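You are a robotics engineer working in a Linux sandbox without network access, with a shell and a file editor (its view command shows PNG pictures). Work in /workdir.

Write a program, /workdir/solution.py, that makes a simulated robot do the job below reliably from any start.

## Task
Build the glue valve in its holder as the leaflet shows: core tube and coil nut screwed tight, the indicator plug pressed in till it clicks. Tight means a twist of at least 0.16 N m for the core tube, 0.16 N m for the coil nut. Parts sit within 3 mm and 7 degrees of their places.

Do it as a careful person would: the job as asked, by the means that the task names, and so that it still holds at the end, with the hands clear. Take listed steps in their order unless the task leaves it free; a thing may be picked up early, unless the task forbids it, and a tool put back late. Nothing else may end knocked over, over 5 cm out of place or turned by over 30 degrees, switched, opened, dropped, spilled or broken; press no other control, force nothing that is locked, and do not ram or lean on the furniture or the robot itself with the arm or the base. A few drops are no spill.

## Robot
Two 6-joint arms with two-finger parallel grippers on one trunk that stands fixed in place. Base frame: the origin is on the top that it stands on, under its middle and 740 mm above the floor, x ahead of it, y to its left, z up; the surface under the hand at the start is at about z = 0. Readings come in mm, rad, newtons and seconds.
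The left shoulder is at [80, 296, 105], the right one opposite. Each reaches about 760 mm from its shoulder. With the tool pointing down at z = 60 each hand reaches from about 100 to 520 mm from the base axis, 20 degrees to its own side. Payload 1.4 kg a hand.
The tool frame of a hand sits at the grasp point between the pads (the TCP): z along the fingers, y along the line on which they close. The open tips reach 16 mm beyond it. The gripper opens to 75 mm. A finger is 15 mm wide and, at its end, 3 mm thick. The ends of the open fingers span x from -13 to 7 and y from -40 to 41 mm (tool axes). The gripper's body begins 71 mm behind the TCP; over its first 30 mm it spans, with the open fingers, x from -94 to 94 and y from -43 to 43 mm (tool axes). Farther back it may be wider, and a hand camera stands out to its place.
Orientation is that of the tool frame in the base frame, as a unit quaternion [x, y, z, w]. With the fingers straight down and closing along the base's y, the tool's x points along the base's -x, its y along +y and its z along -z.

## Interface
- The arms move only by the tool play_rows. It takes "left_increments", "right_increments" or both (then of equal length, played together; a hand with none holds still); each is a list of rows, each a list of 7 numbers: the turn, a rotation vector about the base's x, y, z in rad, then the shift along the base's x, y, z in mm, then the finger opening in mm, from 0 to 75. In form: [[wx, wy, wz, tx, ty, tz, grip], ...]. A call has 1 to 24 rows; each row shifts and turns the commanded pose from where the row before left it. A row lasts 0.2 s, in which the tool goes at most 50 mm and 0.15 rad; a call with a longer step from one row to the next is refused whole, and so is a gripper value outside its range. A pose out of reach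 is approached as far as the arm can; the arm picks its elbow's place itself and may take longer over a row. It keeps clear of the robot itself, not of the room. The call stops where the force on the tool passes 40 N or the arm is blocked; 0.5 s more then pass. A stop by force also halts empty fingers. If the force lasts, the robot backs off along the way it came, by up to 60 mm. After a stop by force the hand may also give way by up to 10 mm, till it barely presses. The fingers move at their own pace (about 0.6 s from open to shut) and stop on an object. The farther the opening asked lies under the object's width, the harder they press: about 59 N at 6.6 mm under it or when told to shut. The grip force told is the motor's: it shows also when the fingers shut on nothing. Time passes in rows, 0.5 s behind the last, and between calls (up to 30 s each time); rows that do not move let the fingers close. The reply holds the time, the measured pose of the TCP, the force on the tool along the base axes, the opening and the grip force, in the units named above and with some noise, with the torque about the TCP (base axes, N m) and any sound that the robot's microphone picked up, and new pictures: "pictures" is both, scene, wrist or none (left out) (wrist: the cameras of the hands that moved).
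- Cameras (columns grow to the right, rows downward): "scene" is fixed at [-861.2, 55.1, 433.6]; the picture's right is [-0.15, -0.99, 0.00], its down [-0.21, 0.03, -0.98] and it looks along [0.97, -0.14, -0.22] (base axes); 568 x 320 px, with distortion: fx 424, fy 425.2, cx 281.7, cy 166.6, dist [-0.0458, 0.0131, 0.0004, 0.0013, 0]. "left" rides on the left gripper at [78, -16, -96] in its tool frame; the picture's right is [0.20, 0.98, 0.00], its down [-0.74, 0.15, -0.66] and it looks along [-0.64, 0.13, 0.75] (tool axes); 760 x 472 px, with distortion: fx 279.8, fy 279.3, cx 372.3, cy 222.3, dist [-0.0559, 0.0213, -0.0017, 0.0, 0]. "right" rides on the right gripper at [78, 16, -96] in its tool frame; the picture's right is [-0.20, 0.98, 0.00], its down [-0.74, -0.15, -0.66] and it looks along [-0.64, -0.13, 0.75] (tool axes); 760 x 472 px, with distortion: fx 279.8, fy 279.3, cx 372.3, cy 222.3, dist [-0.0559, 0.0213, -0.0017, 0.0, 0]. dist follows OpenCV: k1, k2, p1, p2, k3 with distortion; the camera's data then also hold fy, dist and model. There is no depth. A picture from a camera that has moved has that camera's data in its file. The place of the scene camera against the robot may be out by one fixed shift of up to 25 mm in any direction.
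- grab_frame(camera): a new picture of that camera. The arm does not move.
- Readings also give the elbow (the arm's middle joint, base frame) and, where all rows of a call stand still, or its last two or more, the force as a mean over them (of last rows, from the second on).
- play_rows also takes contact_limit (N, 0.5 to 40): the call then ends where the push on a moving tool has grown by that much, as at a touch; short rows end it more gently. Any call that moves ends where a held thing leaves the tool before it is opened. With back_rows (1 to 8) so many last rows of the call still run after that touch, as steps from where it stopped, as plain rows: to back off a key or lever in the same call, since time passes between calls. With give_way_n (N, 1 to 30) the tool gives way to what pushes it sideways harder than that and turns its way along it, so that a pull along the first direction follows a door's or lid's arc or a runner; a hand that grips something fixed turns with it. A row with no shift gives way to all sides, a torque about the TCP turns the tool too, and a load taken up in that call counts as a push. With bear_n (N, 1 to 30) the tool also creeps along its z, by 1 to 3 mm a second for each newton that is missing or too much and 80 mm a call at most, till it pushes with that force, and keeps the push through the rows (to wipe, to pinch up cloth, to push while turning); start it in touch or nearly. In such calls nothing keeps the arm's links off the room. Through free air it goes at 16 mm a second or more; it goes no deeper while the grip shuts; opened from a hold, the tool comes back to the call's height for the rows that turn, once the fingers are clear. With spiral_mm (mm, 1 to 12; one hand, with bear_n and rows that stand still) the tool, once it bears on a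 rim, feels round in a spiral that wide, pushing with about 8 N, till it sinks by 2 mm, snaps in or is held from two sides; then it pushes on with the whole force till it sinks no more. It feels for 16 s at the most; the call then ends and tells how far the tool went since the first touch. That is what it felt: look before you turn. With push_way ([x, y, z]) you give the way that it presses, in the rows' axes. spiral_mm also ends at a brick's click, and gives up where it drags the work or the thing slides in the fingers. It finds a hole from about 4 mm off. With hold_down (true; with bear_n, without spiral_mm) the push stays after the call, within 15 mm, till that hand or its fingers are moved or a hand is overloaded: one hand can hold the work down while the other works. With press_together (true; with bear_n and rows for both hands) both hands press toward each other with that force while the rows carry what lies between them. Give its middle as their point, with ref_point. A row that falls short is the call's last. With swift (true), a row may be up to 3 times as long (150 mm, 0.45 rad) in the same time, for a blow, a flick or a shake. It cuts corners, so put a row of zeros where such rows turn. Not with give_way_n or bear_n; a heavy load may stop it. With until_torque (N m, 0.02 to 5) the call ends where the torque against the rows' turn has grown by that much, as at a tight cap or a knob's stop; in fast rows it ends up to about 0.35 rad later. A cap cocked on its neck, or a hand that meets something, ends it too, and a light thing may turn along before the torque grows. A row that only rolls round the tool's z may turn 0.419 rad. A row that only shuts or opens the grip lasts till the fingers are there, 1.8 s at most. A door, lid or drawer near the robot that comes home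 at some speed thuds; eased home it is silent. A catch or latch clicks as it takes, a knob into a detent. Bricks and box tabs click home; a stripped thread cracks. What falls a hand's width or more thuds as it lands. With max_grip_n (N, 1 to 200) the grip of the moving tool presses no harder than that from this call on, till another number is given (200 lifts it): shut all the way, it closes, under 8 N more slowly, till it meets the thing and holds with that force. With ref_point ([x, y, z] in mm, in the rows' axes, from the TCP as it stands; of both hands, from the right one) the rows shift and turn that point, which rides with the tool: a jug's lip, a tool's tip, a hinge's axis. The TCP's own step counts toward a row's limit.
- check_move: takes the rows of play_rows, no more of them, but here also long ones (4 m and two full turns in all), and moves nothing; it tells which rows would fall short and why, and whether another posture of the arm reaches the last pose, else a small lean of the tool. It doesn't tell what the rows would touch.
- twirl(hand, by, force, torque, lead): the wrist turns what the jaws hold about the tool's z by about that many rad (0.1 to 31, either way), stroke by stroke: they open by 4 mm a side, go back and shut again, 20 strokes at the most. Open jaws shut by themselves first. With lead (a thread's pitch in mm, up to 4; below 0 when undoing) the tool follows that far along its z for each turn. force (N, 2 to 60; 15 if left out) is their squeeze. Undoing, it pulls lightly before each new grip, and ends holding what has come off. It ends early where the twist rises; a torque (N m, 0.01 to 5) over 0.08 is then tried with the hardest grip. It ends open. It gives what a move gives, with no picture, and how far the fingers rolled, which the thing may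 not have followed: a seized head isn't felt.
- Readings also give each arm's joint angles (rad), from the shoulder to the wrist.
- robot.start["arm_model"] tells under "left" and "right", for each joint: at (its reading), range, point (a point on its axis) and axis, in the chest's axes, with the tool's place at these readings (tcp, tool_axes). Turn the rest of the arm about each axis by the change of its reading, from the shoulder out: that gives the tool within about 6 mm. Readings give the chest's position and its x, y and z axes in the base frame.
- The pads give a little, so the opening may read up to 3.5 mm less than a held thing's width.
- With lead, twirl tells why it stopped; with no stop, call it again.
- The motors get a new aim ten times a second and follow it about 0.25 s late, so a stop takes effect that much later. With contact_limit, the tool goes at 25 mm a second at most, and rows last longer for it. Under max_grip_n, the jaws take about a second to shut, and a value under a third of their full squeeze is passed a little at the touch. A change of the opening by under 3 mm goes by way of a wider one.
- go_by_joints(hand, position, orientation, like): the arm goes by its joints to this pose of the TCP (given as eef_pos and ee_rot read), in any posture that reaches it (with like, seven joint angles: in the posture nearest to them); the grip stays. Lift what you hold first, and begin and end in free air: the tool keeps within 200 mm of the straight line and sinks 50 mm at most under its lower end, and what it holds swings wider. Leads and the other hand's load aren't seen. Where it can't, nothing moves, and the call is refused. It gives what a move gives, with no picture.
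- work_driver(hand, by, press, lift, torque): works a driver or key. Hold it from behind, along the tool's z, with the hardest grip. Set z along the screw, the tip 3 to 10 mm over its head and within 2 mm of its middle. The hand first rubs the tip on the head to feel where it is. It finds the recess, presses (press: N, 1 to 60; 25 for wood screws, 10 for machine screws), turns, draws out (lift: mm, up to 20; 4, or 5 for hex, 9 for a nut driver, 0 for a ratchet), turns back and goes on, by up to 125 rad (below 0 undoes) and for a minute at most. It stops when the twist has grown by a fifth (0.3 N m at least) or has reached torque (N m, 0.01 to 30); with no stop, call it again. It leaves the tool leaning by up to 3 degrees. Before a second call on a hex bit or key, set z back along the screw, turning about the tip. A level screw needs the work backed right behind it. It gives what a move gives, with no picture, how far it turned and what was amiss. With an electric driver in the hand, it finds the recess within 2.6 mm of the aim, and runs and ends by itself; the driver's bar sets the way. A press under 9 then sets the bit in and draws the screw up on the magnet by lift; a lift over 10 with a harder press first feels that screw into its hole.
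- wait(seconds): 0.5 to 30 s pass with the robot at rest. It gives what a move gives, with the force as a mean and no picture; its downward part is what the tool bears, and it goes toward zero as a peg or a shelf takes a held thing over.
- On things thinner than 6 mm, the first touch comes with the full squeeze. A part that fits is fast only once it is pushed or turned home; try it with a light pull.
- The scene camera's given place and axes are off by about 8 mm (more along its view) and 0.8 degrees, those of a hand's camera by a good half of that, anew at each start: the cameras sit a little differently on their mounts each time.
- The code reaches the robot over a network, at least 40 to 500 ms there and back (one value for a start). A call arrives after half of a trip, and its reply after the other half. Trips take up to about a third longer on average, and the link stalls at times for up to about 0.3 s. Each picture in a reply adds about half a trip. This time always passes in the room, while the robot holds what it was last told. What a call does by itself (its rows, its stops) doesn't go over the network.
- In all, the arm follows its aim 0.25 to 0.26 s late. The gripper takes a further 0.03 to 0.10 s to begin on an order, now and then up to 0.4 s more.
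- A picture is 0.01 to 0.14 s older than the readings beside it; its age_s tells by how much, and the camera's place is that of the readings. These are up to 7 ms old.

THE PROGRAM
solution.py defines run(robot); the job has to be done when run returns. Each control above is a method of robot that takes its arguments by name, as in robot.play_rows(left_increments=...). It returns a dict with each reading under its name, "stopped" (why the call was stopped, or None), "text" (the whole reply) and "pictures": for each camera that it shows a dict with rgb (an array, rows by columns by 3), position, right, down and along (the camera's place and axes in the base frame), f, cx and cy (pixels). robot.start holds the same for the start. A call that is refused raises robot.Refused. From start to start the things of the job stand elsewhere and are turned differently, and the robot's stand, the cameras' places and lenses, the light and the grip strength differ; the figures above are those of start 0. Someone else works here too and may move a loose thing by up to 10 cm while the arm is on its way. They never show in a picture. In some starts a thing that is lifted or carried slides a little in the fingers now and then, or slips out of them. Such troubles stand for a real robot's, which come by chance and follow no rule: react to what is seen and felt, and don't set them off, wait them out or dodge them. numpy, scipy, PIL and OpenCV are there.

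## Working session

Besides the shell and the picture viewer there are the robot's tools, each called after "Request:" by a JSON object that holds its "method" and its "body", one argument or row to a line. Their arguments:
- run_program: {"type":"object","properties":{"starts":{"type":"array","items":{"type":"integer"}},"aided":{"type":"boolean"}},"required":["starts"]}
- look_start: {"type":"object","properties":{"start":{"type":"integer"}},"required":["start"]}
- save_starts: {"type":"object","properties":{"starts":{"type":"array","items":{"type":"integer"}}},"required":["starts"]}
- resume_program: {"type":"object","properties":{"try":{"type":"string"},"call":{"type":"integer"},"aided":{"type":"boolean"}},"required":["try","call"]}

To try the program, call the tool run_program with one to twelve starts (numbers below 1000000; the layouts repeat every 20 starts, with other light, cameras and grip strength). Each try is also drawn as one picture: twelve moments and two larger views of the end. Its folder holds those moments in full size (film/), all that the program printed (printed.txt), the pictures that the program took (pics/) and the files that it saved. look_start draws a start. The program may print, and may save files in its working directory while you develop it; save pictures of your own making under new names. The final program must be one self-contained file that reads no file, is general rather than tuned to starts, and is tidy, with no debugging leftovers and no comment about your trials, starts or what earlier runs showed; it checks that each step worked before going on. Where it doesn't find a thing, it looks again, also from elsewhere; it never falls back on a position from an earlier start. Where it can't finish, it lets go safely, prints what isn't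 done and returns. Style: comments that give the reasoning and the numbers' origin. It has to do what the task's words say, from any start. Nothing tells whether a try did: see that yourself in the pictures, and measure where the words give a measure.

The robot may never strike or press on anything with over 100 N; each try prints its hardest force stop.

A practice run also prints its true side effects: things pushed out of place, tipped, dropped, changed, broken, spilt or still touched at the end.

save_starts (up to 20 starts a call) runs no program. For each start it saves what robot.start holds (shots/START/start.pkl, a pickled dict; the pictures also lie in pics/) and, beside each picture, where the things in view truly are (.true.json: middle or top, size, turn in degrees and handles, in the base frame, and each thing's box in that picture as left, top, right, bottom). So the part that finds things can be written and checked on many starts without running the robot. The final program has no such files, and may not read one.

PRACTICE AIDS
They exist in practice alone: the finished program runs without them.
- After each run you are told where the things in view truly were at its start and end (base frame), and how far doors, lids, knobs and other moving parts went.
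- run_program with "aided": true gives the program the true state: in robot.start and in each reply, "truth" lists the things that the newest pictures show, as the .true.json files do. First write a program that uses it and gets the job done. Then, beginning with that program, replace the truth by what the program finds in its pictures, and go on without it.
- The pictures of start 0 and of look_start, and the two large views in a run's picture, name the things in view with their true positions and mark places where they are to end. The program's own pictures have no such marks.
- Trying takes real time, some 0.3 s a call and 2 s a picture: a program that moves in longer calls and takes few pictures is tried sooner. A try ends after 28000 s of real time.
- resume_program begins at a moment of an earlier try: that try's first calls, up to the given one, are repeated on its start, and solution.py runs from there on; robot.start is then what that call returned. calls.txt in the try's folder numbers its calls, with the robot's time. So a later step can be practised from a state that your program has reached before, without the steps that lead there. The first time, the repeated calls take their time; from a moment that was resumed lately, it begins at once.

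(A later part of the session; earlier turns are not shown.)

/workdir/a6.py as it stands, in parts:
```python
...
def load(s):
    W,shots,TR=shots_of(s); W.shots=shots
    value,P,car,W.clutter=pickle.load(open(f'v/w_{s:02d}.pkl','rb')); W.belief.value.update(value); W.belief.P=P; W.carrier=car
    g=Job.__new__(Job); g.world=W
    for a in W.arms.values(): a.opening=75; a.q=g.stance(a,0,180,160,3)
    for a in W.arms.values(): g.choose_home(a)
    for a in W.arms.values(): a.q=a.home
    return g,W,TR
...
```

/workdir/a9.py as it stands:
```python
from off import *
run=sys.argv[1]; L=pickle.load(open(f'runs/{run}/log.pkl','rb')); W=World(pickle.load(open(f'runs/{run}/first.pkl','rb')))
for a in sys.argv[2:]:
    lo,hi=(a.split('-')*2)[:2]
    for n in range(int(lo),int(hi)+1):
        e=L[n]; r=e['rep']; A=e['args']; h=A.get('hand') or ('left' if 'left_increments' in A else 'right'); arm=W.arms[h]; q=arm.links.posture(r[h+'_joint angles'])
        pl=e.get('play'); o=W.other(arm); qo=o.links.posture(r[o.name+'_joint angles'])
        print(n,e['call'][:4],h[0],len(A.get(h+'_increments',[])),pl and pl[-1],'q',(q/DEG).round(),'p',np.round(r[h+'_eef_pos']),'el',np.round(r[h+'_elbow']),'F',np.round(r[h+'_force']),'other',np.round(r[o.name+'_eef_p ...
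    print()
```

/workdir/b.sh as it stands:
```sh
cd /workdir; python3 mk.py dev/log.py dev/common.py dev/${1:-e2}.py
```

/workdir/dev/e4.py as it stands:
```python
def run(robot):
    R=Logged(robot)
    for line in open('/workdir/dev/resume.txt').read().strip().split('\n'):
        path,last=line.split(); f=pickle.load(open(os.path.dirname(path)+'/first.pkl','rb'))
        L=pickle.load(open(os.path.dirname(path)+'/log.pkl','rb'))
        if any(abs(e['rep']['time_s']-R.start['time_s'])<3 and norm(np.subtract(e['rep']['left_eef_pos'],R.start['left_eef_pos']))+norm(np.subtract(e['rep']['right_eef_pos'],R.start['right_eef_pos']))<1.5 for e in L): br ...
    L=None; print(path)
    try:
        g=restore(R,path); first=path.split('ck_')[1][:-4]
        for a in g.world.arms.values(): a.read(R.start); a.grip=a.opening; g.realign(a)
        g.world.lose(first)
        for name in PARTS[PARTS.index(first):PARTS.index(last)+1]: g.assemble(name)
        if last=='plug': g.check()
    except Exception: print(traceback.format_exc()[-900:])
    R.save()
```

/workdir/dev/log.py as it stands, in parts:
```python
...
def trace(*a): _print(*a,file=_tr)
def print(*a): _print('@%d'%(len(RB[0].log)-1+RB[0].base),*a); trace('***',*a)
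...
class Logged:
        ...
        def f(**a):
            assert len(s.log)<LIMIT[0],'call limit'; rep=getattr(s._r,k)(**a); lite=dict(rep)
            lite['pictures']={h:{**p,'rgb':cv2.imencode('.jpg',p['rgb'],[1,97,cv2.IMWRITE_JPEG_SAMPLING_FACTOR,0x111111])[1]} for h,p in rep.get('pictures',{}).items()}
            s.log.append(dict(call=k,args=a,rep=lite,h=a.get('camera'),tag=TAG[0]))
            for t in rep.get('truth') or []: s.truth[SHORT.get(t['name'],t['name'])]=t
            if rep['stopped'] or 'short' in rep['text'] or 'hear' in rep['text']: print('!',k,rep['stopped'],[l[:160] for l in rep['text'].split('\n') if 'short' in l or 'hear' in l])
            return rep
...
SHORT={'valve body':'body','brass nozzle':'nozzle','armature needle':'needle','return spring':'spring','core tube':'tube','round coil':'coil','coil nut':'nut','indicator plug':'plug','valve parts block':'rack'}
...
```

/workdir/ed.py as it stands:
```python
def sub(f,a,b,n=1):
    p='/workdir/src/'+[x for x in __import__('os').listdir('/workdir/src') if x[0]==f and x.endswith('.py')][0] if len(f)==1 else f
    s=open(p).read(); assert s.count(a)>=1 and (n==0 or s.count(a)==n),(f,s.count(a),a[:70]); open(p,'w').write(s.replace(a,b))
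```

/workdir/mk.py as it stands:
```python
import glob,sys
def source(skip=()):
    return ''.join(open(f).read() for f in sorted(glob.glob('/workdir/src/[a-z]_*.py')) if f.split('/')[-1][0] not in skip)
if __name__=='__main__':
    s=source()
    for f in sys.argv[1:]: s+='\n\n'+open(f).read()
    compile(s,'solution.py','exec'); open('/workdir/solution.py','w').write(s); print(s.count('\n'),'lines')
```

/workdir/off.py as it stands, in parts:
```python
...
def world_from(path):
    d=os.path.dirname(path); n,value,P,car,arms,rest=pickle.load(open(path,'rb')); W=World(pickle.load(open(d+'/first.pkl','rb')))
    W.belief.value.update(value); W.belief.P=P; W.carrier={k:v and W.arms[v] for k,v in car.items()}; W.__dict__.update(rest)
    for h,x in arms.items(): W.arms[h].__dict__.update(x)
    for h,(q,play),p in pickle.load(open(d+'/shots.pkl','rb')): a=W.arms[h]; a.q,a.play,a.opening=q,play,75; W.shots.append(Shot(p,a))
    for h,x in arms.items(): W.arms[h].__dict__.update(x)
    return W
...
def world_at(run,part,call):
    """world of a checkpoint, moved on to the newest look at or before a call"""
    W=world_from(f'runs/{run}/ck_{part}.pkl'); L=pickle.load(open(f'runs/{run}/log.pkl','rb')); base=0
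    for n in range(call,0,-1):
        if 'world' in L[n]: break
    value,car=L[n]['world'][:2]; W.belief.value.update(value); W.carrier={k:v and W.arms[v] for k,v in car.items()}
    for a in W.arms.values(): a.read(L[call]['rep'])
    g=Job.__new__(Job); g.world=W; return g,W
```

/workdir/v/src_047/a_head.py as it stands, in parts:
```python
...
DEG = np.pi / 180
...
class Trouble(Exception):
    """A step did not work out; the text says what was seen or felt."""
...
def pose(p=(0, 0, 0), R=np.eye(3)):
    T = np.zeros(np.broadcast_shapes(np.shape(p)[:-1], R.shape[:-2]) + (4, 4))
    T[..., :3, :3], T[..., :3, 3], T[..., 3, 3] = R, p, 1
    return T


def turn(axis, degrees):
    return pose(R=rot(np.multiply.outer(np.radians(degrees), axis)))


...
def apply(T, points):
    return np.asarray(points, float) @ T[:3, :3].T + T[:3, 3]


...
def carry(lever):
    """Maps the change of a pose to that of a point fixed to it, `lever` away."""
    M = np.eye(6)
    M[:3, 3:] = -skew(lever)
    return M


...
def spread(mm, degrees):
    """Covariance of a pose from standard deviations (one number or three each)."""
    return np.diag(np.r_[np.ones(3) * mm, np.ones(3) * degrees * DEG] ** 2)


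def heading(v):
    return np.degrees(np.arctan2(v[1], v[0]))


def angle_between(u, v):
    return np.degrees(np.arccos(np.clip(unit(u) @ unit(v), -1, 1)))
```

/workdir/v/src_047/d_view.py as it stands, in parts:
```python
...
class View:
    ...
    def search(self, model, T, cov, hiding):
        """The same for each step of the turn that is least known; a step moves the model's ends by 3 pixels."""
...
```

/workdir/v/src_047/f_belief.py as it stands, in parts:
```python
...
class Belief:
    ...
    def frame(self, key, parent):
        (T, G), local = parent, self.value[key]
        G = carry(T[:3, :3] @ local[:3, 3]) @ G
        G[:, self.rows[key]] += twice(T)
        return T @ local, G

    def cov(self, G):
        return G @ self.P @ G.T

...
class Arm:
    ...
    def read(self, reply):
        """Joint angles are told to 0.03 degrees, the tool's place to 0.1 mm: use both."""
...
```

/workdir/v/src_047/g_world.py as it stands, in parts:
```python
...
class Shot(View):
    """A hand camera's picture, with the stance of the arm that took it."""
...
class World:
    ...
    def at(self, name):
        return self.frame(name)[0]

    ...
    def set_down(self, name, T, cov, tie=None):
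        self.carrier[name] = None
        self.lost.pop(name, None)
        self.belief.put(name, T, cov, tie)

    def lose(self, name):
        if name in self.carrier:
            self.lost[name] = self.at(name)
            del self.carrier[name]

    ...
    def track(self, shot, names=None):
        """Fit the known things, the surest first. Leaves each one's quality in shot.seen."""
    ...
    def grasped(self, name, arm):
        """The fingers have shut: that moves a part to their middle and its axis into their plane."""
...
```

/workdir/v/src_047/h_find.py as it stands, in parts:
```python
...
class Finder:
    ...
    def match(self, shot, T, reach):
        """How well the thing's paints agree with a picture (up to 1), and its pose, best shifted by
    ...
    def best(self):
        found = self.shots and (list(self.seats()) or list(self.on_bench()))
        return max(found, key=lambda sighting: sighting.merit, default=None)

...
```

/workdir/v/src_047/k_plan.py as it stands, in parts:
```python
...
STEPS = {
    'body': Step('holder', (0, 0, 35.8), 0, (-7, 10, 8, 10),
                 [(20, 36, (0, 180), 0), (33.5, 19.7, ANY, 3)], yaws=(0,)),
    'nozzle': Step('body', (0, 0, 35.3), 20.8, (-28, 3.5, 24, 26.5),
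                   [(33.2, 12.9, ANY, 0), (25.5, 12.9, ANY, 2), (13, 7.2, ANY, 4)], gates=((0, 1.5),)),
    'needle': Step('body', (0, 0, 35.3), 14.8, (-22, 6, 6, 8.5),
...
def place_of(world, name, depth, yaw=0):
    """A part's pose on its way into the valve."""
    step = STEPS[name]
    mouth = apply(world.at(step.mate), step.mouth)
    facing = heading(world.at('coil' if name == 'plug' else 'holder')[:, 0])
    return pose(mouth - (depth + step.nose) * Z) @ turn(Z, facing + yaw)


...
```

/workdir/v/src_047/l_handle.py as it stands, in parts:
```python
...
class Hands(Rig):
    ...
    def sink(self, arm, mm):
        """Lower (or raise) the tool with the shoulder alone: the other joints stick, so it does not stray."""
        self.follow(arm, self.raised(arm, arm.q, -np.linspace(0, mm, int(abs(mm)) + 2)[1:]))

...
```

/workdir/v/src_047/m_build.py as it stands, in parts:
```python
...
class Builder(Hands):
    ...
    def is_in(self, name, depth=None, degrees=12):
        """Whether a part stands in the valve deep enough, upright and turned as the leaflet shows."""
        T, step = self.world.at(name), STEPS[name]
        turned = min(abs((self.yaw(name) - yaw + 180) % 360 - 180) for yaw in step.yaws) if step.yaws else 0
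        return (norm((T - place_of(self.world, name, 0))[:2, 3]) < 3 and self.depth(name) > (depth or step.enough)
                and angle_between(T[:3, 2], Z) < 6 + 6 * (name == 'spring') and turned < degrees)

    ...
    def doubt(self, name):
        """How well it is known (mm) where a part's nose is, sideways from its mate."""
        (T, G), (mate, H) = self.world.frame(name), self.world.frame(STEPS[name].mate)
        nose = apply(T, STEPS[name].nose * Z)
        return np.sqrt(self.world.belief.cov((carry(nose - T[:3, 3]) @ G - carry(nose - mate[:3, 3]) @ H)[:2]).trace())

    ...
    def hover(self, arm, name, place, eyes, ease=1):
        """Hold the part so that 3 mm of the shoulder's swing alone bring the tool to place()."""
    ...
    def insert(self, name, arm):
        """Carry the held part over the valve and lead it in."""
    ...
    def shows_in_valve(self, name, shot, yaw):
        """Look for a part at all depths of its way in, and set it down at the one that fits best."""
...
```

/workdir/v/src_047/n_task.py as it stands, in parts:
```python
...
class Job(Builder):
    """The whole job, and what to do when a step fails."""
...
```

View /workdir/v/a.png

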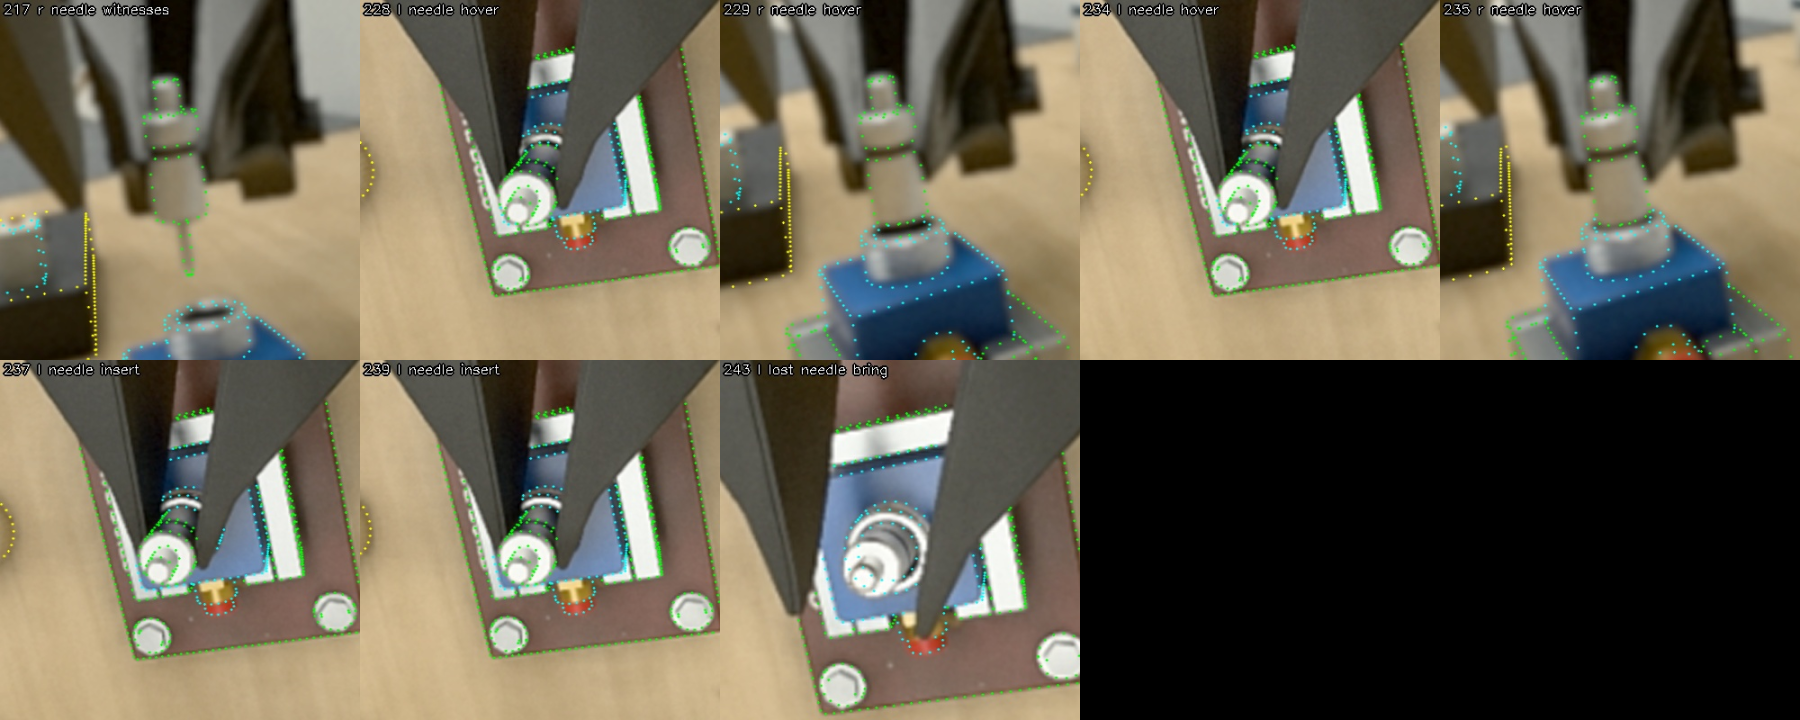

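```bash
cd /workdir; cat > a33.py <<'E'
import glob,re,sys,collections
S=collections.defaultdict(list)
for d in sorted(glob.glob('runs/03[5-9]_*')+glob.glob('runs/04[0-9]_*')):
    try: L=open(d+'/trace.txt').read().split('\n')
    except: continue
    last=None
    for l in L:
        m=re.match(r'(\d+) (\w) (hover|insert) (\w+) .*depth (-?[\d.]+) sd \[(.*?)\] z (-?[\d.]+) tilt ([\d.]+) \| true .*foot (-?\d+) tilt (\d+)',l)
        if m and m[3]=='hover': last=m
        elif last:
            m=last; last=None; sd=[float(x) for x in m[6].split()]
            S[m[4]].append((sd[2],d[5:],int(m[1]),round(float(m[7])-float(m[9]),1),float(m[8]),int(m[10]),sd[:2]))
for k,v in S.items():
    v.sort(reverse=True); print(k,len(v)); seen=set()
    for x in v:
        if x[1] not in seen and len(seen)<6: print('   ',x); seen.add(x[1])
    w=sorted(v,key=lambda x:-x[5]); seen=set(); print('  worst true tilt:')
    for x in w:
        if x[1] not in seen and len(seen)<4: print('   ',x); seen.add(x[1])
E
python3 a33.py
```

```text
body 91
    (0.8, '036_start33', 75, 3.5, 7.4, 8, [0.25, 0.51])
    (0.77, '047_start71', 115, 3.4, 6.7, 6, [0.23, 0.4])
    (0.69, '047_start73', 105, 2.5, 6.9, 7, [0.2, 0.28])
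    (0.65, '046_start89', 106, 3.5, 7.2, 7, [0.27, 0.28])
    (0.62, '038_start48', 78, 2.6, 7.6, 8, [0.23, 0.36])
    (0.6, '039_start54', 107, 2.7, 6.4, 6, [0.22, 0.25])
  worst true tilt:
    (0.8, '036_start33', 75, 3.5, 7.4, 8, [0.25, 0.51])
    (0.62, '038_start48', 78, 2.6, 7.6, 8, [0.23, 0.36])
    (0.54, '047_start68', 78, 2.6, 7.2, 8, [0.22, 0.33])
    (0.53, '039_start69', 134, 3.6, 7.0, 8, [0.24, 0.26])
nozzle 77
    (1.31, '046_start89', 152, -1.0, 0.7, 6, [1.22, 0.47])
    (1.24, '035_start1', 122, -0.1, 0.8, 4, [0.95, 0.39])
    (1.04, '036_start17', 174, 0.4, 0.6, 4, [0.82, 0.92])
    (0.88, '038_start50', 164, 0.0, 1.0, 1, [0.38, 0.22])
    (0.86, '036_start30', 263, 0.3, 0.7, 1, [0.26, 0.3])
    (0.85, '046_start70', 173, -0.9, 0.7, 0, [0.33, 0.21])
  worst true tilt:
    (1.31, '046_start89', 152, -1.0, 0.7, 6, [1.22, 0.47])
    (1.24, '035_start1', 122, -0.1, 0.8, 4, [0.95, 0.39])
    (1.04, '036_start17', 174, 0.4, 0.6, 4, [0.82, 0.92])
    (0.54, '047_start74', 194, 0.1, 1.2, 2, [0.25, 0.23])
needle 62
    (2.71, '046_start76', 245, 4.2, 12.3, 1, [0.74, 0.43])
    (1.96, '047_start73', 222, -3.7, 0.5, 7, [0.22, 0.3])
    (1.15, '037_start17', 303, 0.5, 0.7, 1, [0.4, 0.22])
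    (1.14, '035_start2', 205, 0.7, 0.5, 1, [0.35, 0.26])
    (1.06, '046_start78', 185, 1.0, 0.7, 1, [0.4, 0.26])
    (1.04, '047_start74', 256, 1.4, 0.7, 1, [0.38, 0.24])
  worst true tilt:
    (1.96, '047_start73', 222, -3.7, 0.5, 7, [0.22, 0.3])
    (0.29, '036_start32', 302, -1.0, 0.2, 4, [0.35, 0.3])
    (0.22, '046_start59', 202, 0.1, 0.3, 4, [0.34, 0.21])
    (0.33, '047_start61', 215, 0.1, 0.9, 3, [0.24, 0.33])
spring 49
    (1.55, '039_start55', 365, 0.4, 0.6, 15, [1.12, 0.71])
    (1.31, '039_start69', 352, -1.7, 0.6, 4, [1.45, 0.58])
    (1.21, '047_start65', 279, -0.5, 0.4, 1, [0.44, 0.52])
    (1.16, '038_start48', 247, 0.0, 0.9, 1, [0.85, 0.73])
    (1.13, '035_start5', 239, -0.7, 0.2, 0, [0.41, 0.5])
    (1.1, '035_start2', 255, 1.5, 0.2, 1, [1.1, 0.57])
  worst true tilt:
    (1.55, '039_start55', 365, 0.4, 0.6, 15, [1.12, 0.71])
    (1.31, '039_start69', 352, -1.7, 0.6, 4, [1.45, 0.58])
    (1.21, '047_start65', 279, -0.5, 0.4, 1, [0.44, 0.52])
    (1.16, '038_start48', 247, 0.0, 0.9, 1, [0.85, 0.73])
tube 132
    (0.68, '046_start86', 297, -1.1, 0.2, 1, [0.3, 0.35])
    (0.68, '038_start46', 322, -0.5, 0.2, 0, [0.28, 0.34])
    (0.65, '038_start40', 338, -0.5, 0.2, 0, [0.28, 0.3])
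    (0.64, '035_start14', 317, -1.1, 0.5, 1, [0.3, 0.31])
    (0.63, '036_start26', 370, -1.5, 0.7, 1, [0.24, 0.27])
    (0.62, '047_start62', 280, -0.4, 0.7, 1, [0.31, 0.36])
  worst true tilt:
    (0.57, '036_start26', 431, -0.2, 1.0, 2, [0.19, 0.24])
    (0.51, '046_start59', 397, -0.4, 1.5, 2, [0.26, 0.28])
    (0.3, '039_start58', 277, -0.2, 1.5, 2, [0.36, 0.38])
    (0.28, '039_start41', 458, -0.3, 0.7, 2, [0.27, 0.22])
coil 57
    (1.0, '047_start74', 599, 5.9, 0.7, 9, [0.27, 0.28])
    (0.77, '036_start33', 525, 0.3, 0.7, 1, [0.25, 0.32])
    (0.73, '038_start53', 492, 0.3, 0.9, 1, [0.21, 0.3])
    (0.69, '046_start86', 512, -0.6, 0.6, 1, [0.29, 0.36])
    (0.59, '036_start32', 613, 0.7, 0.6, 1, [0.29, 0.49])
    (0.55, '039_start55', 776, -0.3, 0.4, 1, [0.32, 0.55])
  worst true tilt:
    (0.8, '047_start74', 734, 6.5, 0.4, 11, [0.22, 0.25])
    (0.33, '047_start77', 546, 2.6, 0.3, 2, [0.29, 0.3])
    (0.28, '047_start62', 515, 2.1, 1.0, 2, [0.26, 0.34])
    (0.77, '036_start33', 525, 0.3, 0.7, 1, [0.25, 0.32])
nut 47
    (1.06, '036_start18', 500, 0.3, 0.8, 0, [0.38, 0.44])
    (0.97, '047_start61', 567, 2.6, 0.9, 2, [0.38, 0.46])
    (0.79, '046_start72', 678, -0.6, 0.2, 0, [0.36, 0.42])
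    (0.75, '038_start53', 548, 0.7, 0.5, 1, [0.33, 0.38])
    (0.72, '036_start19', 605, 0.3, 0.4, 1, [0.31, 0.36])
    (0.71, '046_start59', 772, -0.3, 0.9, 1, [0.33, 0.4])
  worst true tilt:
    (0.36, '035_start15', 600, 2.2, 6.4, 7, [0.51, 0.48])
    (0.97, '047_start61', 567, 2.6, 0.9, 2, [0.38, 0.46])
    (0.75, '038_start53', 548, 0.7, 0.5, 1, [0.33, 0.38])
    (0.72, '036_start19', 605, 0.3, 0.4, 1, [0.31, 0.36])
plug 85
    (0.68, '036_start26', 943, -0.1, 0.4, 1, [0.31, 0.34])
    (0.67, '046_start60', 871, -0.4, 0.3, 0, [0.3, 0.33])
    (0.67, '038_start40', 928, 0.1, 0.3, 1, [0.31, 0.33])
    (0.66, '047_start62', 919, 0.6, 0.3, 0, [0.29, 0.38])
    (0.64, '046_start86', 823, 0.4, 0.3, 1, [0.29, 0.35])
    (0.63, '039_start42', 963, -0.7, 0.1, 1, [0.3, 0.35])
  worst true tilt:
    (0.48, '047_start61', 848, 2.0, 0.2, 6, [0.29, 0.63])
    (0.6, '035_start1', 893, 2.2, 0.5, 5, [0.21, 0.74])
    (0.33, '046_start75', 1650, 2.8, 1.0, 4, [0.25, 0.57])
    (0.49, '047_start71', 974, 2.8, 0.5, 3, [0.27, 0.95])
```

```bash
cd /workdir; cat > /tmp/e.py <<'E'
import sys; sys.path.insert(0,'/workdir')
from ed import sub
sub('m','''        """How well it is known (mm) where a part's nose is, sideways from its mate."""
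''','''        """How well it is known (mm) where a part's nose is against its mate: sideways, and in depth."""
''')
sub('m','''        return np.sqrt(self.world.belief.cov((carry(nose - T[:3, 3]) @ G - carry(nose - mate[:3, 3]) @ H)[:2]).trace())
''','''        x, y, z = self.world.belief.cov((carry(nose - T[:3, 3]) @ G - carry(nose - mate[:3, 3]) @ H)[:3]).diagonal()
        return np.sqrt([x + y, z])
''')
sub('m','''not k and self.doubt(name) > .6):''','''not k and (self.doubt(name) > SURE).any()):''')
sub('m','''        self.hover(arm, name, place, eyes)
        self.sink(''','''        self.hover(arm, name, place, eyes)
        if self.doubt(name)[1] > SURE[1]:
            raise Trouble('the %s has slid in the fingers, and no picture tells how far' % name)
        self.sink(''')
sub('m','''SPECK = ''','''SURE = .6, 1.5      # mm: the doubt that the fits' play allows sideways, and that tells "in" from "on the rim"
SPECK = ''')
sub('m','''        """Look for a part at all depths of its way in, and set it down at the one that fits best."""
        world, step, fits = self.world, STEPS[name], []
        mate, G = world.frame(step.mate)
        play, wobble = {'needle': (.4, 2), 'spring': (1, 3)}.get(name, (.4, 1))

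        def expect(depth):
            T = place_of(world, name, depth, yaw)
            world.set_down(name, T, spread((play, play, 1.2), (wobble, wobble, 3)), carry(T[:3, 3] - mate[:3, 3]) @ G)

        deepest = 8 if name == 'nozzle' else step.seat          # from 13 mm on, the collar hides the nozzle
        for depth in np.arange(deepest, max(deepest - 28, -3), -2.5):
            expect(depth)
            fit = world.fit(shot, name)
            fits.append((fit.quality * (fit.count >= 20) - fit.surprise / 30, depth, fit))
        merit, depth, fit = max(fits, key=lambda one: one[0])
        expect(depth)
''','''        """Look for a part in all poses of its way in, and set it down in the one that fits best."""
        world, step, fits = self.world, STEPS[name], []
        mate, G = world.frame(step.mate)
        play, wobble = {'needle': (.4, 2), 'spring': (1, 3)}.get(name, (.4, 1))
        expect = lambda T: world.set_down(name, T, spread((play, play, 1.2), (wobble, wobble, 3)),
                                          carry(T[:3, 3] - mate[:3, 3]) @ G)
        deepest = 8 if name == 'nozzle' else step.seat          # from 13 mm on, the collar hides the nozzle
        poses = [place_of(world, name, depth, yaw) for depth in np.arange(deepest, max(deepest - 28, -3), -2.5)]
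        if name == 'needle':        # left on the rim, it topples till its pin meets the bore's wall
            poses += [*place_of(world, name, -step.nose) @ turn(Z, range(0, 360, 12)) @ turn(Y, 28) @ pose(-17.5 * Z)]
        for T in poses:
            expect(T)
            fit = world.fit(shot, name)
            fits.append((fit.quality * (fit.count >= 20) - fit.surprise / 30, T, fit))
        merit, T, fit = max(fits, key=lambda one: one[0])
        expect(T)
''')
sub('g','''        cov[:3, :3] += 3 ** 2 * np.outer(down, down)
''','''        cov[:3, :3] += 3 ** 2 * np.outer(down, down)
        if name == 'coil':                  # a finger that shuts on its socket turns it
            cov[3:, 3:] += (6 * DEG) ** 2 * np.outer(held[:3, 2], held[:3, 2])
''')
E
python3 /tmp/e.py; awk 'length>120 {print FILENAME": "FNR}' src/*.py; cat lib.py; sed -n 1,30p a25.py
```

```text
import mk,pickle,glob,time,sys,json
from mont import mont
_s=mk.source(); open('/workdir/v/_all.py','w').write(_s)
exec(compile(_s,'/workdir/v/_all.py','exec'))
np.set_printoptions(suppress=True,precision=2,linewidth=170)
def load(n,s="*"): return pickle.load(open(glob.glob(f'/workdir/runs/{n:03d}_start{s}/log.pkl')[0],'rb'))
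def survey(s): return load(8 if s<10 else 9,s)
def draw(view,things,hiding=(),pad=14,size=420,text=None,gamma=.75):
    U=[view.outline(m,T,[t for j,t in enumerate(things) if j!=i]+list(hiding),2.5)[1] for i,(m,T) in enumerate(things)]
    u=np.vstack(U)
    if not len(u): u=np.array([[0,0],view.size])
    c=(u.min(0)+u.max(0))/2; r=int((u.max(0)-u.min(0)).max()/2+pad); k=size/(2*r); lo=c.astype(int)-r
    M=np.array([[k,0,(.5-lo[0])*k-.5],[0,k,(.5-lo[1])*k-.5]])
    im=cv2.warpAffine(np.ascontiguousarray(view.rgb[:,:,::-1]),M,(size,size),flags=cv2.INTER_CUBIC); im=(255*(im/255.)**gamma).astype(np.uint8)
    for uu,c in zip(U,[(0,255,0),(255,0,255),(0,255,255),(255,255,0),(0,0,255)]*4):
        for p in (uu-lo+.5)*k-.5: cv2.circle(im,(int(round(p[0]*4)),int(round(p[1]*4))),3,c,-1,cv2.LINE_AA,2)
    im=cv2.rotate(im,cv2.ROTATE_180)
    if text: cv2.putText(im,str(text),(3,15),0,.5,(0,0,0),3); cv2.putText(im,str(text),(3,15),0,.5,(255,255,255),1)
    return im
from off import *
ev=[]
for d in sorted(glob.glob('runs/0[34][6-9]_start*')):
    if d[5:8] not in('036','038','039','046') or not os.path.exists(d+'/log.pkl'): continue
    L=pickle.load(open(d+'/log.pkl','rb')); prev=None
    for n,e in enumerate(L):
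        if 'world' not in e: continue
        v,car,camT,tool,text,name=e['world']; h=car.get(name)
        if not h: prev=None; continue
        if h not in e['rep']['pictures']: continue
        t=[x for x in e['rep']['truth'] or [] if SHORT.get(x['name'])==name]; T=tool@v[name]
        cur=(n,v[name],t and (apply(T,middle_of(name)[0])-t[0]['centre']),t and (min(angle_between(T[:3,2],Z),180)-t[0]['tilt']))
        if prev:
            a=angle_between(prev[1][:3,2],v[name][:3,2]); m=middle_of(name)[0]; s=norm(apply(prev[1],m)-apply(v[name],m))
            if (a>2.5 or s>1.8) and t and len(prev[2]):
                print(d[5:],name,prev[0],n,text,'turn %.1f shift %.1f'%(a,s),'| err change',(cur[2]-prev[2]).round(1),'tilt err %.0f -> %.0f'%(prev[3],cur[3])); ev.append((d,name,prev[0],n))
        prev=cur
    L=None
pickle.dump(ev,open('v/ev.pkl','wb'))
```

```bash
cd /workdir; cat > a34.py <<'E'
from off import *
import re
for d in sorted(glob.glob('runs/04[67]_start*'))[int(sys.argv[1])::2]:
    if not os.path.exists(d+'/ck_spring.pkl'): continue
    L=pickle.load(open(d+'/log.pkl','rb')); txt=open(d+'/trace.txt').read()
    n1=int(re.search(r'CHECKPOINT spring (\d+)',txt)[1])
    calls=[int(x) for x in re.findall(r'(\d+) (?:bring|lookout) \(no needle\)',txt) if n1-20<int(x)<=n1]
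    calls+=[int(x) for x in re.findall(r'(\d+) \w witnesses spring',txt)][:0]
    for n in calls:
        W=world_from(d+'/ck_spring.pkl'); g=Job.__new__(Job); g.world=W; r=L[n]['rep']
        for k in range(n-3,n+1):
            for a in W.arms.values(): a.read(L[k]['rep'])
        h,p=next(iter(r['pictures'].items())); p={**p,'rgb':cv2.imdecode(p['rgb'],1)}
        W.lose('needle'); shot=Shot(p,W.arms[h]); W.track(shot); t0=time.time()
        ok=g.shows_in_valve('needle',shot,0); T=W.at('needle'); f=W.fit(shot,'needle'); t=[x for x in r['truth'] if SHORT.get(x['name'])=='needle']
        print(d[5:],n,ok,g.is_in('needle'),'q %.2f tilt %.1f'%(f.quality,angle_between(T[:3,2],Z)),apply(T,24*Z).round(1),t and (t[0]['centre'],t[0]['tilt']),'%.1fs'%(time.time()-t0),flush=True)
E
(python3 a34.py 0 > /tmp/o0 2>&1 &  python3 a34.py 1 > /tmp/o1 2>&1; wait); cat /tmp/o0 /tmp/o1 | sort
```

```text
046_start59 303 True True q 0.66 tilt 1.0 [385.9  21.2  62. ] ([375.0, 30.0, 62.0], 3) 2.0s
046_start60 232 True True q 0.49 tilt 1.1 [ 396.  -129.4   61.1] ([385.0, -138.0, 62.0], 2) 1.5s
046_start63 244 True True q 0.52 tilt 0.8 [333.5 -20.4  61.1] ([325.0, -20.0, 62.0], 2) 2.2s
046_start70 265 True True q 0.56 tilt 1.5 [366.5  37.   61. ] ([375.0, 30.0, 62.0], 2) 1.7s
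046_start72 361 True True q 0.63 tilt 0.9 [314.5 -77.   61.4] ([314.0, -68.0, 62.0], 3) 2.0s
046_start75 248 True True q 0.55 tilt 0.8 [376.3  23.   63.7] ([375.0, 31.0, 62.0], 2) 2.0s
046_start78 193 True True q 0.56 tilt 1.6 [373.7 123.5  61.5] ([375.0, 131.0, 62.0], 1) 1.6s
046_start86 225 True True q 0.58 tilt 1.4 [ 377.4 -134.8   60.9] ([385.0, -137.0, 62.0], 1) 1.5s
046_start89 260 True True q 0.57 tilt 0.5 [ 388.3 -161.4   63.8] ([374.0, -170.0, 62.0], 1) 2.4s
047_start61 223 True True q 0.50 tilt 1.8 [ 379.2 -170.8   60.9] ([375.0, -170.0, 62.0], 5) 1.6s
047_start62 212 True True q 0.52 tilt 0.8 [381.5 131.4  61.2] ([375.0, 130.0, 62.0], 3) 1.7s
047_start64 213 True True q 0.58 tilt 1.9 [374.1 -73.6  61. ] ([375.0, -69.0, 62.0], 2) 1.7s
047_start65 243 True True q 0.55 tilt 1.3 [325.3  29.7  61.2] ([324.0, 30.0, 62.0], 2) 1.6s
047_start67 270 True True q 0.57 tilt 0.4 [367.7  36.8  61.1] ([375.0, 30.0, 62.0], 3) 1.7s
047_start68 196 True True q 0.54 tilt 0.5 [365.6 132.6  61.2] ([374.0, 130.0, 62.0], 2) 2.0s
047_start71 354 True True q 0.52 tilt 1.4 [ 376.3 -168.6   61.6] ([375.0, -170.0, 62.0], 1) 1.4s
047_start73 230 True False q 0.58 tilt 27.4 [377.4 134.   66.6] ([377.0, 132.0, 67.0], 28) 1.5s
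047_start73 235 True False q 0.59 tilt 28.4 [377.2 134.5  66.4] ([377.0, 132.0, 67.0], 28) 1.7s
047_start73 239 True False q 0.62 tilt 28.2 [377.3 134.5  66.7] ([377.0, 132.0, 67.0], 28) 1.6s
047_start73 243 True False q 0.58 tilt 28.0 [377.1 134.3  66.4] ([377.0, 132.0, 67.0], 28) 1.7s
047_start73 247 True False q 0.67 tilt 28.1 [377.5 134.3  66.8] ([377.0, 132.0, 67.0], 28) 1.6s
047_start74 264 True False q 0.50 tilt 1.9 [367.4 -76.1  65.9] ([375.0, -70.0, 62.0], 1) 1.5s
047_start77 184 True True q 0.51 tilt 2.3 [328.  -20.4  63.5] ([325.0, -19.0, 62.0], 2) 1.4s
```

```bash
cd /workdir; cat > a35.py <<'E'
from off import *
run='047_start74'; L=pickle.load(open(f'runs/{run}/log.pkl','rb'))
g,W=world_at(run,'coil',534); arm=W.arms['right']
def shot(n):
    for k in range(n-3,n+1):
        for a in W.arms.values(): a.read(L[k]['rep'])
    p=L[n]['rep']['pictures']['right']; return Shot({**p,'rgb':cv2.imdecode(p['rgb'],1)},arm)
def rep(n,s):
    T=W.at('coil'); t=[x for x in L[n]['rep']['truth'] if SHORT.get(x['name'])=='coil'][0]; f=s.seen['coil']
    print(n,'q %.2f/%.1f tilt %.1f yaw %.1f'%(f.quality,f.surprise,angle_between(T[:3,2],Z),heading(-T[:,0])),t['tilt'],t['yaw'])
s=shot(534); W.track(s); rep(534,s)
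s=shot(538); W.grasped('coil',arm); W.track(s); rep(538,s)
for n in 540,544,571,585:
    s=shot(n); W.track(s); rep(n,s)
E
python3 a35.py
```

```text
534 q 0.50/0.9 tilt 0.1 yaw 116.5 0 118.0
538 q 0.52/1.0 tilt 1.1 yaw 126.1 1 128.0
540 q 0.50/0.5 tilt 1.3 yaw 126.1 1 128.0
544 q 0.45/0.6 tilt 6.9 yaw -82.8 9 -81.0
571 q 0.48/0.6 tilt 8.0 yaw -87.5 10 -86.0
585 q 0.49/0.7 tilt 8.1 yaw -87.6 10 -86.0
```

```bash
cd /workdir; echo "/workdir/runs/047_start73/ck_needle.pkl spring" > dev/resume.txt; ./b.sh e4; sed -n 246,250p runs/047_start73/calls.txt | cut -c1-150
```

```text
2443 lines
246 476.6 s go_by_joints
247 477.5 s play_rows
248 481.1 s play_rows
249 486.2 s play_rows
250 487.1 s go_by_joints
```

Request:
{"method": "resume_program", "body": {
  "try": "047_start73",
  "call": 247,
  "aided": true
}}

```text
start 73: the program ran to its end; ended at 1752 s after 500 calls; force stops 0; side effects: none; picture: runs/048_start73/film.png
truly, at the start (base frame, mm): valve body middle [434.0, 285.0, 18.0], turned 98.0 degrees; brass nozzle middle [217.0, 285.0, 17.0], turned 48.0 degrees; armature needle middle [451.0, 189.0, 6.0], turned 174.0 degrees; return spring middle [312.0, 315.0, 33.0], turned -93.0 degrees; round coil middle [422.0, 11.0, 18.0], turned 117.0 degrees; core tube middle [489.0, 70.0, 33.0], turned 72.0 degrees; coil nut middle [423.0, -88.0, 8.0], turned -26.0 degrees; indicator plug middle [310.0, 271.0, 39.0], turned -93.0 degrees; valve parts block middle [313.0, 336.0, 15.0], turned -93.0 degrees; clogged element middle [365.0, -510.0, 32.0], turned -90.0 degrees; leaflet middle [634.0, 130.0, 133.0], turned -90.0 degrees; grease tub middle [680.0, -200.0, 37.0], turned -90.0 degrees
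truly, at the end (base frame, mm): valve body middle [375.0, 123.0, 44.0], turned -90.0 degrees; armature needle middle [377.0, 132.0, 67.0], turned 145.0 degrees; return spring middle [312.0, 315.0, 33.0], turned -93.0 degrees; round coil middle [422.0, 11.0, 18.0], turned 117.0 degrees; core tube middle [489.0, 70.0, 33.0], turned 72.0 degrees; clogged element middle [365.0, -510.0, 32.0], turned -90.0 degrees; valve parts block middle [313.0, 336.0, 15.0], turned -93.0 degrees; grease tub middle [680.0, -200.0, 37.0], turned -90.0 degrees; filter cover middle [345.0, -710.0, 89.0], turned -90.0 degrees
@0 /workdir/runs/047_start73/ck_needle.pkl
@352 needle: the needle is not to be found
@514 needle: the needle is not to be found
@683 needle: the needle is not to be found
@683 Traceback (most recent call last):
  File "solution.py", line 2440, in run
    for name in PARTS[PARTS.index(first):PARTS.index(last)+1]: g.assemble(name)
                                                               ~~~~~~~~~~^^^^^^
  File "solution.py", line 2388, in assemble
    TAG[0]=name; checkpoint(g,name); _assemble(g,name); t=g.robot.truth.get(name)
                                     ~~~~~~~~~^^^^^^^^
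  File "solution.py", line 2282, in assemble
    raise Trouble('the %s is not in place' % name)
<run_path>.Trouble: the needle is not in place

@683 real 1290 cpu 368 sim 1751.8
```

```bash
cd /workdir; sed -e 's/        g.world.lose(first)/        g.world.lose(first); g.world.lost[first]=place_of(g.world,first,3); LIMIT[0]=130/' dev/e4.py > dev/e6.py; echo "/workdir/runs/047_start73/ck_needle.pkl needle" > dev/resume.txt; ./b.sh e6
```

```text
2443 lines
```

Request:
{"method": "resume_program", "body": {
  "try": "047_start73",
  "call": 247,
  "aided": true
}}

```text
start 73: the program ran to its end; ended at 556 s after 46 calls; force stops 0; side effects: none; picture: runs/049_start73/film.png
truly, at the start (base frame, mm): valve body middle [434.0, 285.0, 18.0], turned 98.0 degrees; brass nozzle middle [217.0, 285.0, 17.0], turned 48.0 degrees; armature needle middle [451.0, 189.0, 6.0], turned 174.0 degrees; return spring middle [312.0, 315.0, 33.0], turned -93.0 degrees; round coil middle [422.0, 11.0, 18.0], turned 117.0 degrees; core tube middle [489.0, 70.0, 33.0], turned 72.0 degrees; coil nut middle [423.0, -88.0, 8.0], turned -26.0 degrees; indicator plug middle [310.0, 271.0, 39.0], turned -93.0 degrees; valve parts block middle [313.0, 336.0, 15.0], turned -93.0 degrees; clogged element middle [365.0, -510.0, 32.0], turned -90.0 degrees; leaflet middle [634.0, 130.0, 133.0], turned -90.0 degrees; grease tub middle [680.0, -200.0, 37.0], turned -90.0 degrees
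truly, at the end (base frame, mm): valve body middle [375.0, 123.0, 44.0], turned -90.0 degrees; armature needle middle [374.0, 130.0, 62.0], turned 179.0 degrees; return spring middle [312.0, 315.0, 33.0], turned -93.0 degrees; round coil middle [422.0, 11.0, 18.0], turned 117.0 degrees; core tube middle [489.0, 70.0, 33.0], turned 72.0 degrees; coil nut middle [423.0, -88.0, 8.0], turned -26.0 degrees; indicator plug middle [310.0, 271.0, 39.0], turned -93.0 degrees; valve parts block middle [313.0, 336.0, 15.0], turned -93.0 degrees; clogged element middle [365.0, -510.0, 32.0], turned -90.0 degrees; leaflet middle [634.0, 130.0, 133.0], turned -90.0 degrees; filter cover middle [345.0, -710.0, 89.0], turned -90.0 degrees
@0 /workdir/runs/047_start73/ck_needle.pkl
@229 real 105 cpu 11 sim 556.1
```

```bash
cd /workdir; cut -c1-200 runs/049_start73/trace.txt; grep -n -E '\*\*\*' runs/047_start74/trace.txt | head -5; python3 a9.py 047_start74 76-82; awk '/CHECKPOINT nut/,/CHECKPOINT plug/' runs/047_start71/trace.txt | head -30 | cut -c1-190
```

```text
*** /workdir/runs/047_start73/ck_needle.pkl
CHECKPOINT needle 185
189 lookout (no needle)
lookout [376. 132.  80.] ('left', array([250., 257., 145.]))
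plan needle 6.0 left lean -22.0 at [369. 127.  45.] None
193 l expect needle hol=0.60/0.9 bod=0.55/0.6 nee=0.52/2.2 | xy [-0.98 -3.42] depth 2.6 sd [0.45 0.61 0.53] z 45.1 tilt 28.5 | true [377, 132, 67] foot 42 tilt 28 yaw 147
196 l expect needle hol=0.58/1.3 bod=0.53/0.7 nee=0.41/1.2 | xy [-1.16 -3.55] depth 2.7 sd [0.4 0.5 0.5] z 45.0 tilt 28.5 | true [377, 132, 67] foot 42 tilt 28 yaw 147
200 l expect needle hol=0.55/1.2 bod=0.43/0.9 nee=0.51/0.7 | xy [-1.21 -3.63] depth 2.7 sd [0.37 0.42 0.47] z 45.0 tilt 28.5 | true [377, 132, 67] foot 42 tilt 28 yaw 147
202 l seize needle hol=0.55/2.4 bod=0.47/0.7 nee=0.48/0.2 | xy [ 1.14 -2.3 ] depth 2.8 sd [0.44 0.38 0.51] z 45.0 tilt 28.6 | true [378, 132, 68] foot 42 tilt 27 yaw 148
204 l expect needle hol=0.55/0.7 nee=0.54/1.0 bod=0.59/1.2 | xy [ 0.25 -2.47] depth -27.3 sd [0.44 0.39 0.5 ] z 75.1 tilt 28.7 | true [377, 133, 98] foot 72 tilt 27 yaw 148
207 l expect needle hol=0.66/1.3 nee=0.56/0.7 bod=0.69/1.0 | xy [0.13 1.05] depth -28.6 sd [0.28 0.35 0.65] z 74.6 tilt 0.6 | true [376, 130, 100] foot 76 tilt 1 yaw 179
215 l hover needle hol=0.64/1.2 nee=0.58/0.7 bod=0.65/1.2 | xy [0.54 0.67] depth -2.7 sd [0.22 0.29 0.64] z 48.7 tilt 0.6 | true [376, 130, 75] foot 50 tilt 1 yaw 179
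217 l insert needle hol=0.64/1.0 bod=0.64/0.7 nee=0.54/0.6 | xy [0.2  0.19] depth 2.1 sd [0.2  0.27 0.62] z 43.9 tilt 0.3 | true [375, 130, 70] foot 46 tilt 1 yaw 179
221 l hover needle hol=0.64/0.9 nee=0.58/0.5 bod=0.68/0.8 | xy [0.43 0.48] depth -3.6 sd [0.19 0.27 0.61] z 49.6 tilt 0.8 | true [375, 130, 75] foot 51 tilt 1 yaw 180
223 l insert needle hol=0.63/1.2 bod=0.66/0.6 nee=0.57/0.5 | xy [-0.25 -0.18] depth 3.7 sd [0.18 0.25 0.6 ] z 42.3 tilt 0.5 | true [375, 130, 68] foot 44 tilt 1 yaw 180
225 l insert needle hol=0.64/1.5 nee=0.60/0.4 bod=0.66/1.1 | xy [-0.36  0.06] depth 3.6 sd [0.18 0.25 0.6 ] z 42.4 tilt 0.5 | true [375, 131, 68] foot 44 tilt 1 yaw 179
229 bring (no needle)
*** ok needle 229 38.0 2
*** real 105 cpu 11 sim 556.1
12:*** plan body 7.5 right lean 0.0 at [ 399. -217.   -0.] [ 219. -230.    0.]
22:*** ! play_rows None ["right hand out of reach, approached as far as the arm can: row 16 (row 16: the arm would meet the robot's body; short by 1.0 mm and 0.07 rad)"]
23:*** body: the right arm stopped: it fell short of its aim
39:*** ok body 118 26.0 0
69:*** ok nozzle 222 14.0 0
76 play r 8 follow q [ 41. -20. 137.  61.  -0. -84.] p [ 223. -216.   54.] el [   7. -346.  353.] F [-0.  0. -2.] other [146. 459. 155.] 
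77 play r 1 picture q [ 41. -20. 137.  61.  -0. -84.] p [ 223. -216.   54.] el [   7. -346.  353.] F [-0.  0. -3.] other [146. 459. 155.] 
78 play r 1 fingers q [ 41. -20. 137.  61.  -0. -84.] p [ 223. -216.   55.] el [   7. -346.  353.] F [-0. -0. -1.] other [146. 459. 155.] 
79 play r 24 None q [ 24. -27. 135.  62.  -3. -19.] p [ 201. -241.   77.] el [ -31. -341.  340.] F [-2. -0. -2.] other [146. 459. 155.] 
80 play r 8 follow q [ 24. -27. 128.  68.  -4. -18.] p [ 203. -239.  106.] el [ -30. -340.  341.] F [-0.  1. -2.] other [146. 459. 155.] 
81 play r 1 fingers q [ 24. -27. 128.  68.  -4. -18.] p [ 202. -239.  107.] el [ -31. -340.  341.] F [-1.  1. -2.] other [146. 459. 155.] 
82 play r 12 follow q [ 35. -18. 124.  68.  14.  31.] p [ 217. -214.  105.] el [   9. -336.  356.] F [-1. -2. -1.] other [146. 459. 155.] 

CHECKPOINT nut 632
plan nut 3.9 right lean 8.0 at [ 456. -292.   -0.] None
639 r expect nut hol=0.79/1.2 nut=0.56/0.2 |  z -0.2 tilt 0.0 | true [455, -292, 8] foot 0 tilt 0 yaw -6
642 r expect nut hol=0.60/1.5 nut=0.49/0.4 |  z -0.2 tilt 0.0 | true [455, -292, 8] foot 0 tilt 0 yaw -6
645 r expect nut hol=0.54/1.2 nut=0.54/0.7 |  z -0.2 tilt 0.0 | true [455, -292, 8] foot 0 tilt 0 yaw -6
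647 r seize nut hol=0.56/1.0 nut=0.63/0.8 |  z -0.1 tilt 0.5 | true [455, -292, 8] foot 0 tilt 0 yaw -6
*** ! play_rows stopped in row 9 (right hand): the held thing left the tool; the commanded pose is now the measured one []
*** nut: the right arm stopped: the nut slipped out
find nut 1 (np.float64(0.52), np.int64(1), array([ 456., -291.,    8.]), np.float64(1.0)) ([456.0, -292.0, 8.0], 0)
655 lookout (no nut)
lookout [ 455. -291.   12.] ('right', array([ 456., -427.,  149.]))
find nut 2 (np.float64(1.01), np.int64(2), array([ 456., -291.,    8.]), np.float64(1.0)) ([456.0, -292.0, 8.0], 0)
plan nut 4.1 right lean 8.0 at [ 456. -291.   -0.] None
659 r expect nut nut=0.56/0.6 |  z -0.0 tilt 0.0 | true [456, -292, 8] foot 0 tilt 0 yaw -6
662 r expect nut nut=0.56/1.4 |  z -0.0 tilt 0.0 | true [456, -292, 8] foot 0 tilt 0 yaw -6
668 r expect nut hol=0.63/0.8 nut=0.58/1.6 |  z 0.0 tilt 0.0 | true [456, -292, 8] foot 0 tilt 0 yaw -6
670 r seize nut hol=0.61/0.5 nut=0.63/1.1 |  z 0.1 tilt 0.4 | true [456, -292, 8] foot 0 tilt 0 yaw -6
672 r expect nut nut=0.65/0.4 |  z 30.3 tilt 0.8 | true [454, -292, 38] foot 30 tilt 0 yaw -6
675 r expect nut hol=0.65/0.5 nut=0.64/0.4 tub=0.46/0.6 | xy [ 0.18 -1.46] depth -15.7 sd [0.6  0.36 0.57] z 133.2 tilt 0.1 | true [374, -170, 141] foot 132 tilt 1 yaw 39
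679 l witnesses nut hol=0.52/1.3 nut=0.33/0.1 tub=0.50/0.3 | xy [ 0.03 -1.6 ] depth -15.7 sd [0.61 0.42 0.6 ] z 133.1 tilt 0.0 | true [374, -170, 140] foot 132 tilt 1 yaw 39
688 r hover nut hol=0.64/0.9 nut=0.59/0.6 tub=0.53/0.4 | xy [ 0.23 -0.43] depth -1.8 sd [0.53 0.26 0.56] z 119.2 tilt 0.4 | true [375, -170, 126] foot 118 tilt 1 yaw 39
689 l hover nut hol=0.53/0.6 tub=0.48/0.3 nut=0.36/0.1 | xy [ 0.27 -0.54] depth -1.6 sd [0.44 0.28 0.46] z 119.1 tilt 0.4 | true [375, -170, 126] foot 118 tilt 1 yaw 39
691 r insert nut hol=0.65/0.8 nut=0.56/0.6 tub=0.44/0.6 | xy [-0.21  0.01] depth 6.5 sd [0.41 0.21 0.45] z 110.9 tilt 1.7 | true [375, -170, 119] foot 110 tilt 1 yaw 39
695 bring (no nut)
702 r lookout nut hol=0.82/0.7 nut=0.57/1.0 tub=0.59/0.5 | xy [ 0.07 -0.17] depth 6.8 sd [0.31 0.28 0.46] z 110.7 tilt 0.3 | true [375, -170, 118] foot 110 tilt 0 yaw 39
lookout [ 375. -136.   92.] ('right', array([ 359., -166.,  279.]))
706 r reach nut hol=0.56/1.3 nut=0.51/1.1 tub=0.32/0.2 | xy [ 0.06 -0.08] depth 7.0 sd [0.28 0.27 0.36] z 110.5 tilt 0.2 | true [375, -170, 118] foot 110 tilt 0 yaw 39
709 r reach nut hol=0.56/1.9 nut=0.47/0.9 tub=0.28/0.3 | xy [ 0.04 -0.01] depth 7.0 sd [0.27 0.27 0.34] z 110.5 tilt 0.0 | true [375, -170, 118] foot 110 tilt 0 yaw 39
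712 r reach nut hol=0.58/1.4 nut=0.48/0.6 tub=0.33/0.6 | xy [0.06 0.03] depth 7.0 sd [0.27 0.26 0.33] z 110.4 tilt 0.1 | true [375, -170, 118] foot 110 tilt 0 yaw 39
stroke 725 r [ 0.02  0.06  0.05  0.    0.06  0.03  0.06  0.04  0.02  0.01  0.01  0.04 -0.  ] 41.8 0.0
```

```bash
cd /workdir; cp -r src v/src_050; python3 mk.py; grep -n -E 'open\(|pickle|truth|trace|import ' solution.py; awk 'length>120' solution.py | wc -l; md5sum solution.py; cp solution.py v/clean_050.py
```

```text
2310 lines
18:import collections
19:import contextlib
20:import functools
21:import itertools
23:import cv2
24:import numpy as np
25:from scipy.spatial import ConvexHull
895:        doubt = {name: self.belief.cov(against(self.frame(name), shot.frame))[:3, :3].trace() for name in self.carrier}
0
d3a70ef70dd6f04b18bb704262489912  solution.py
```

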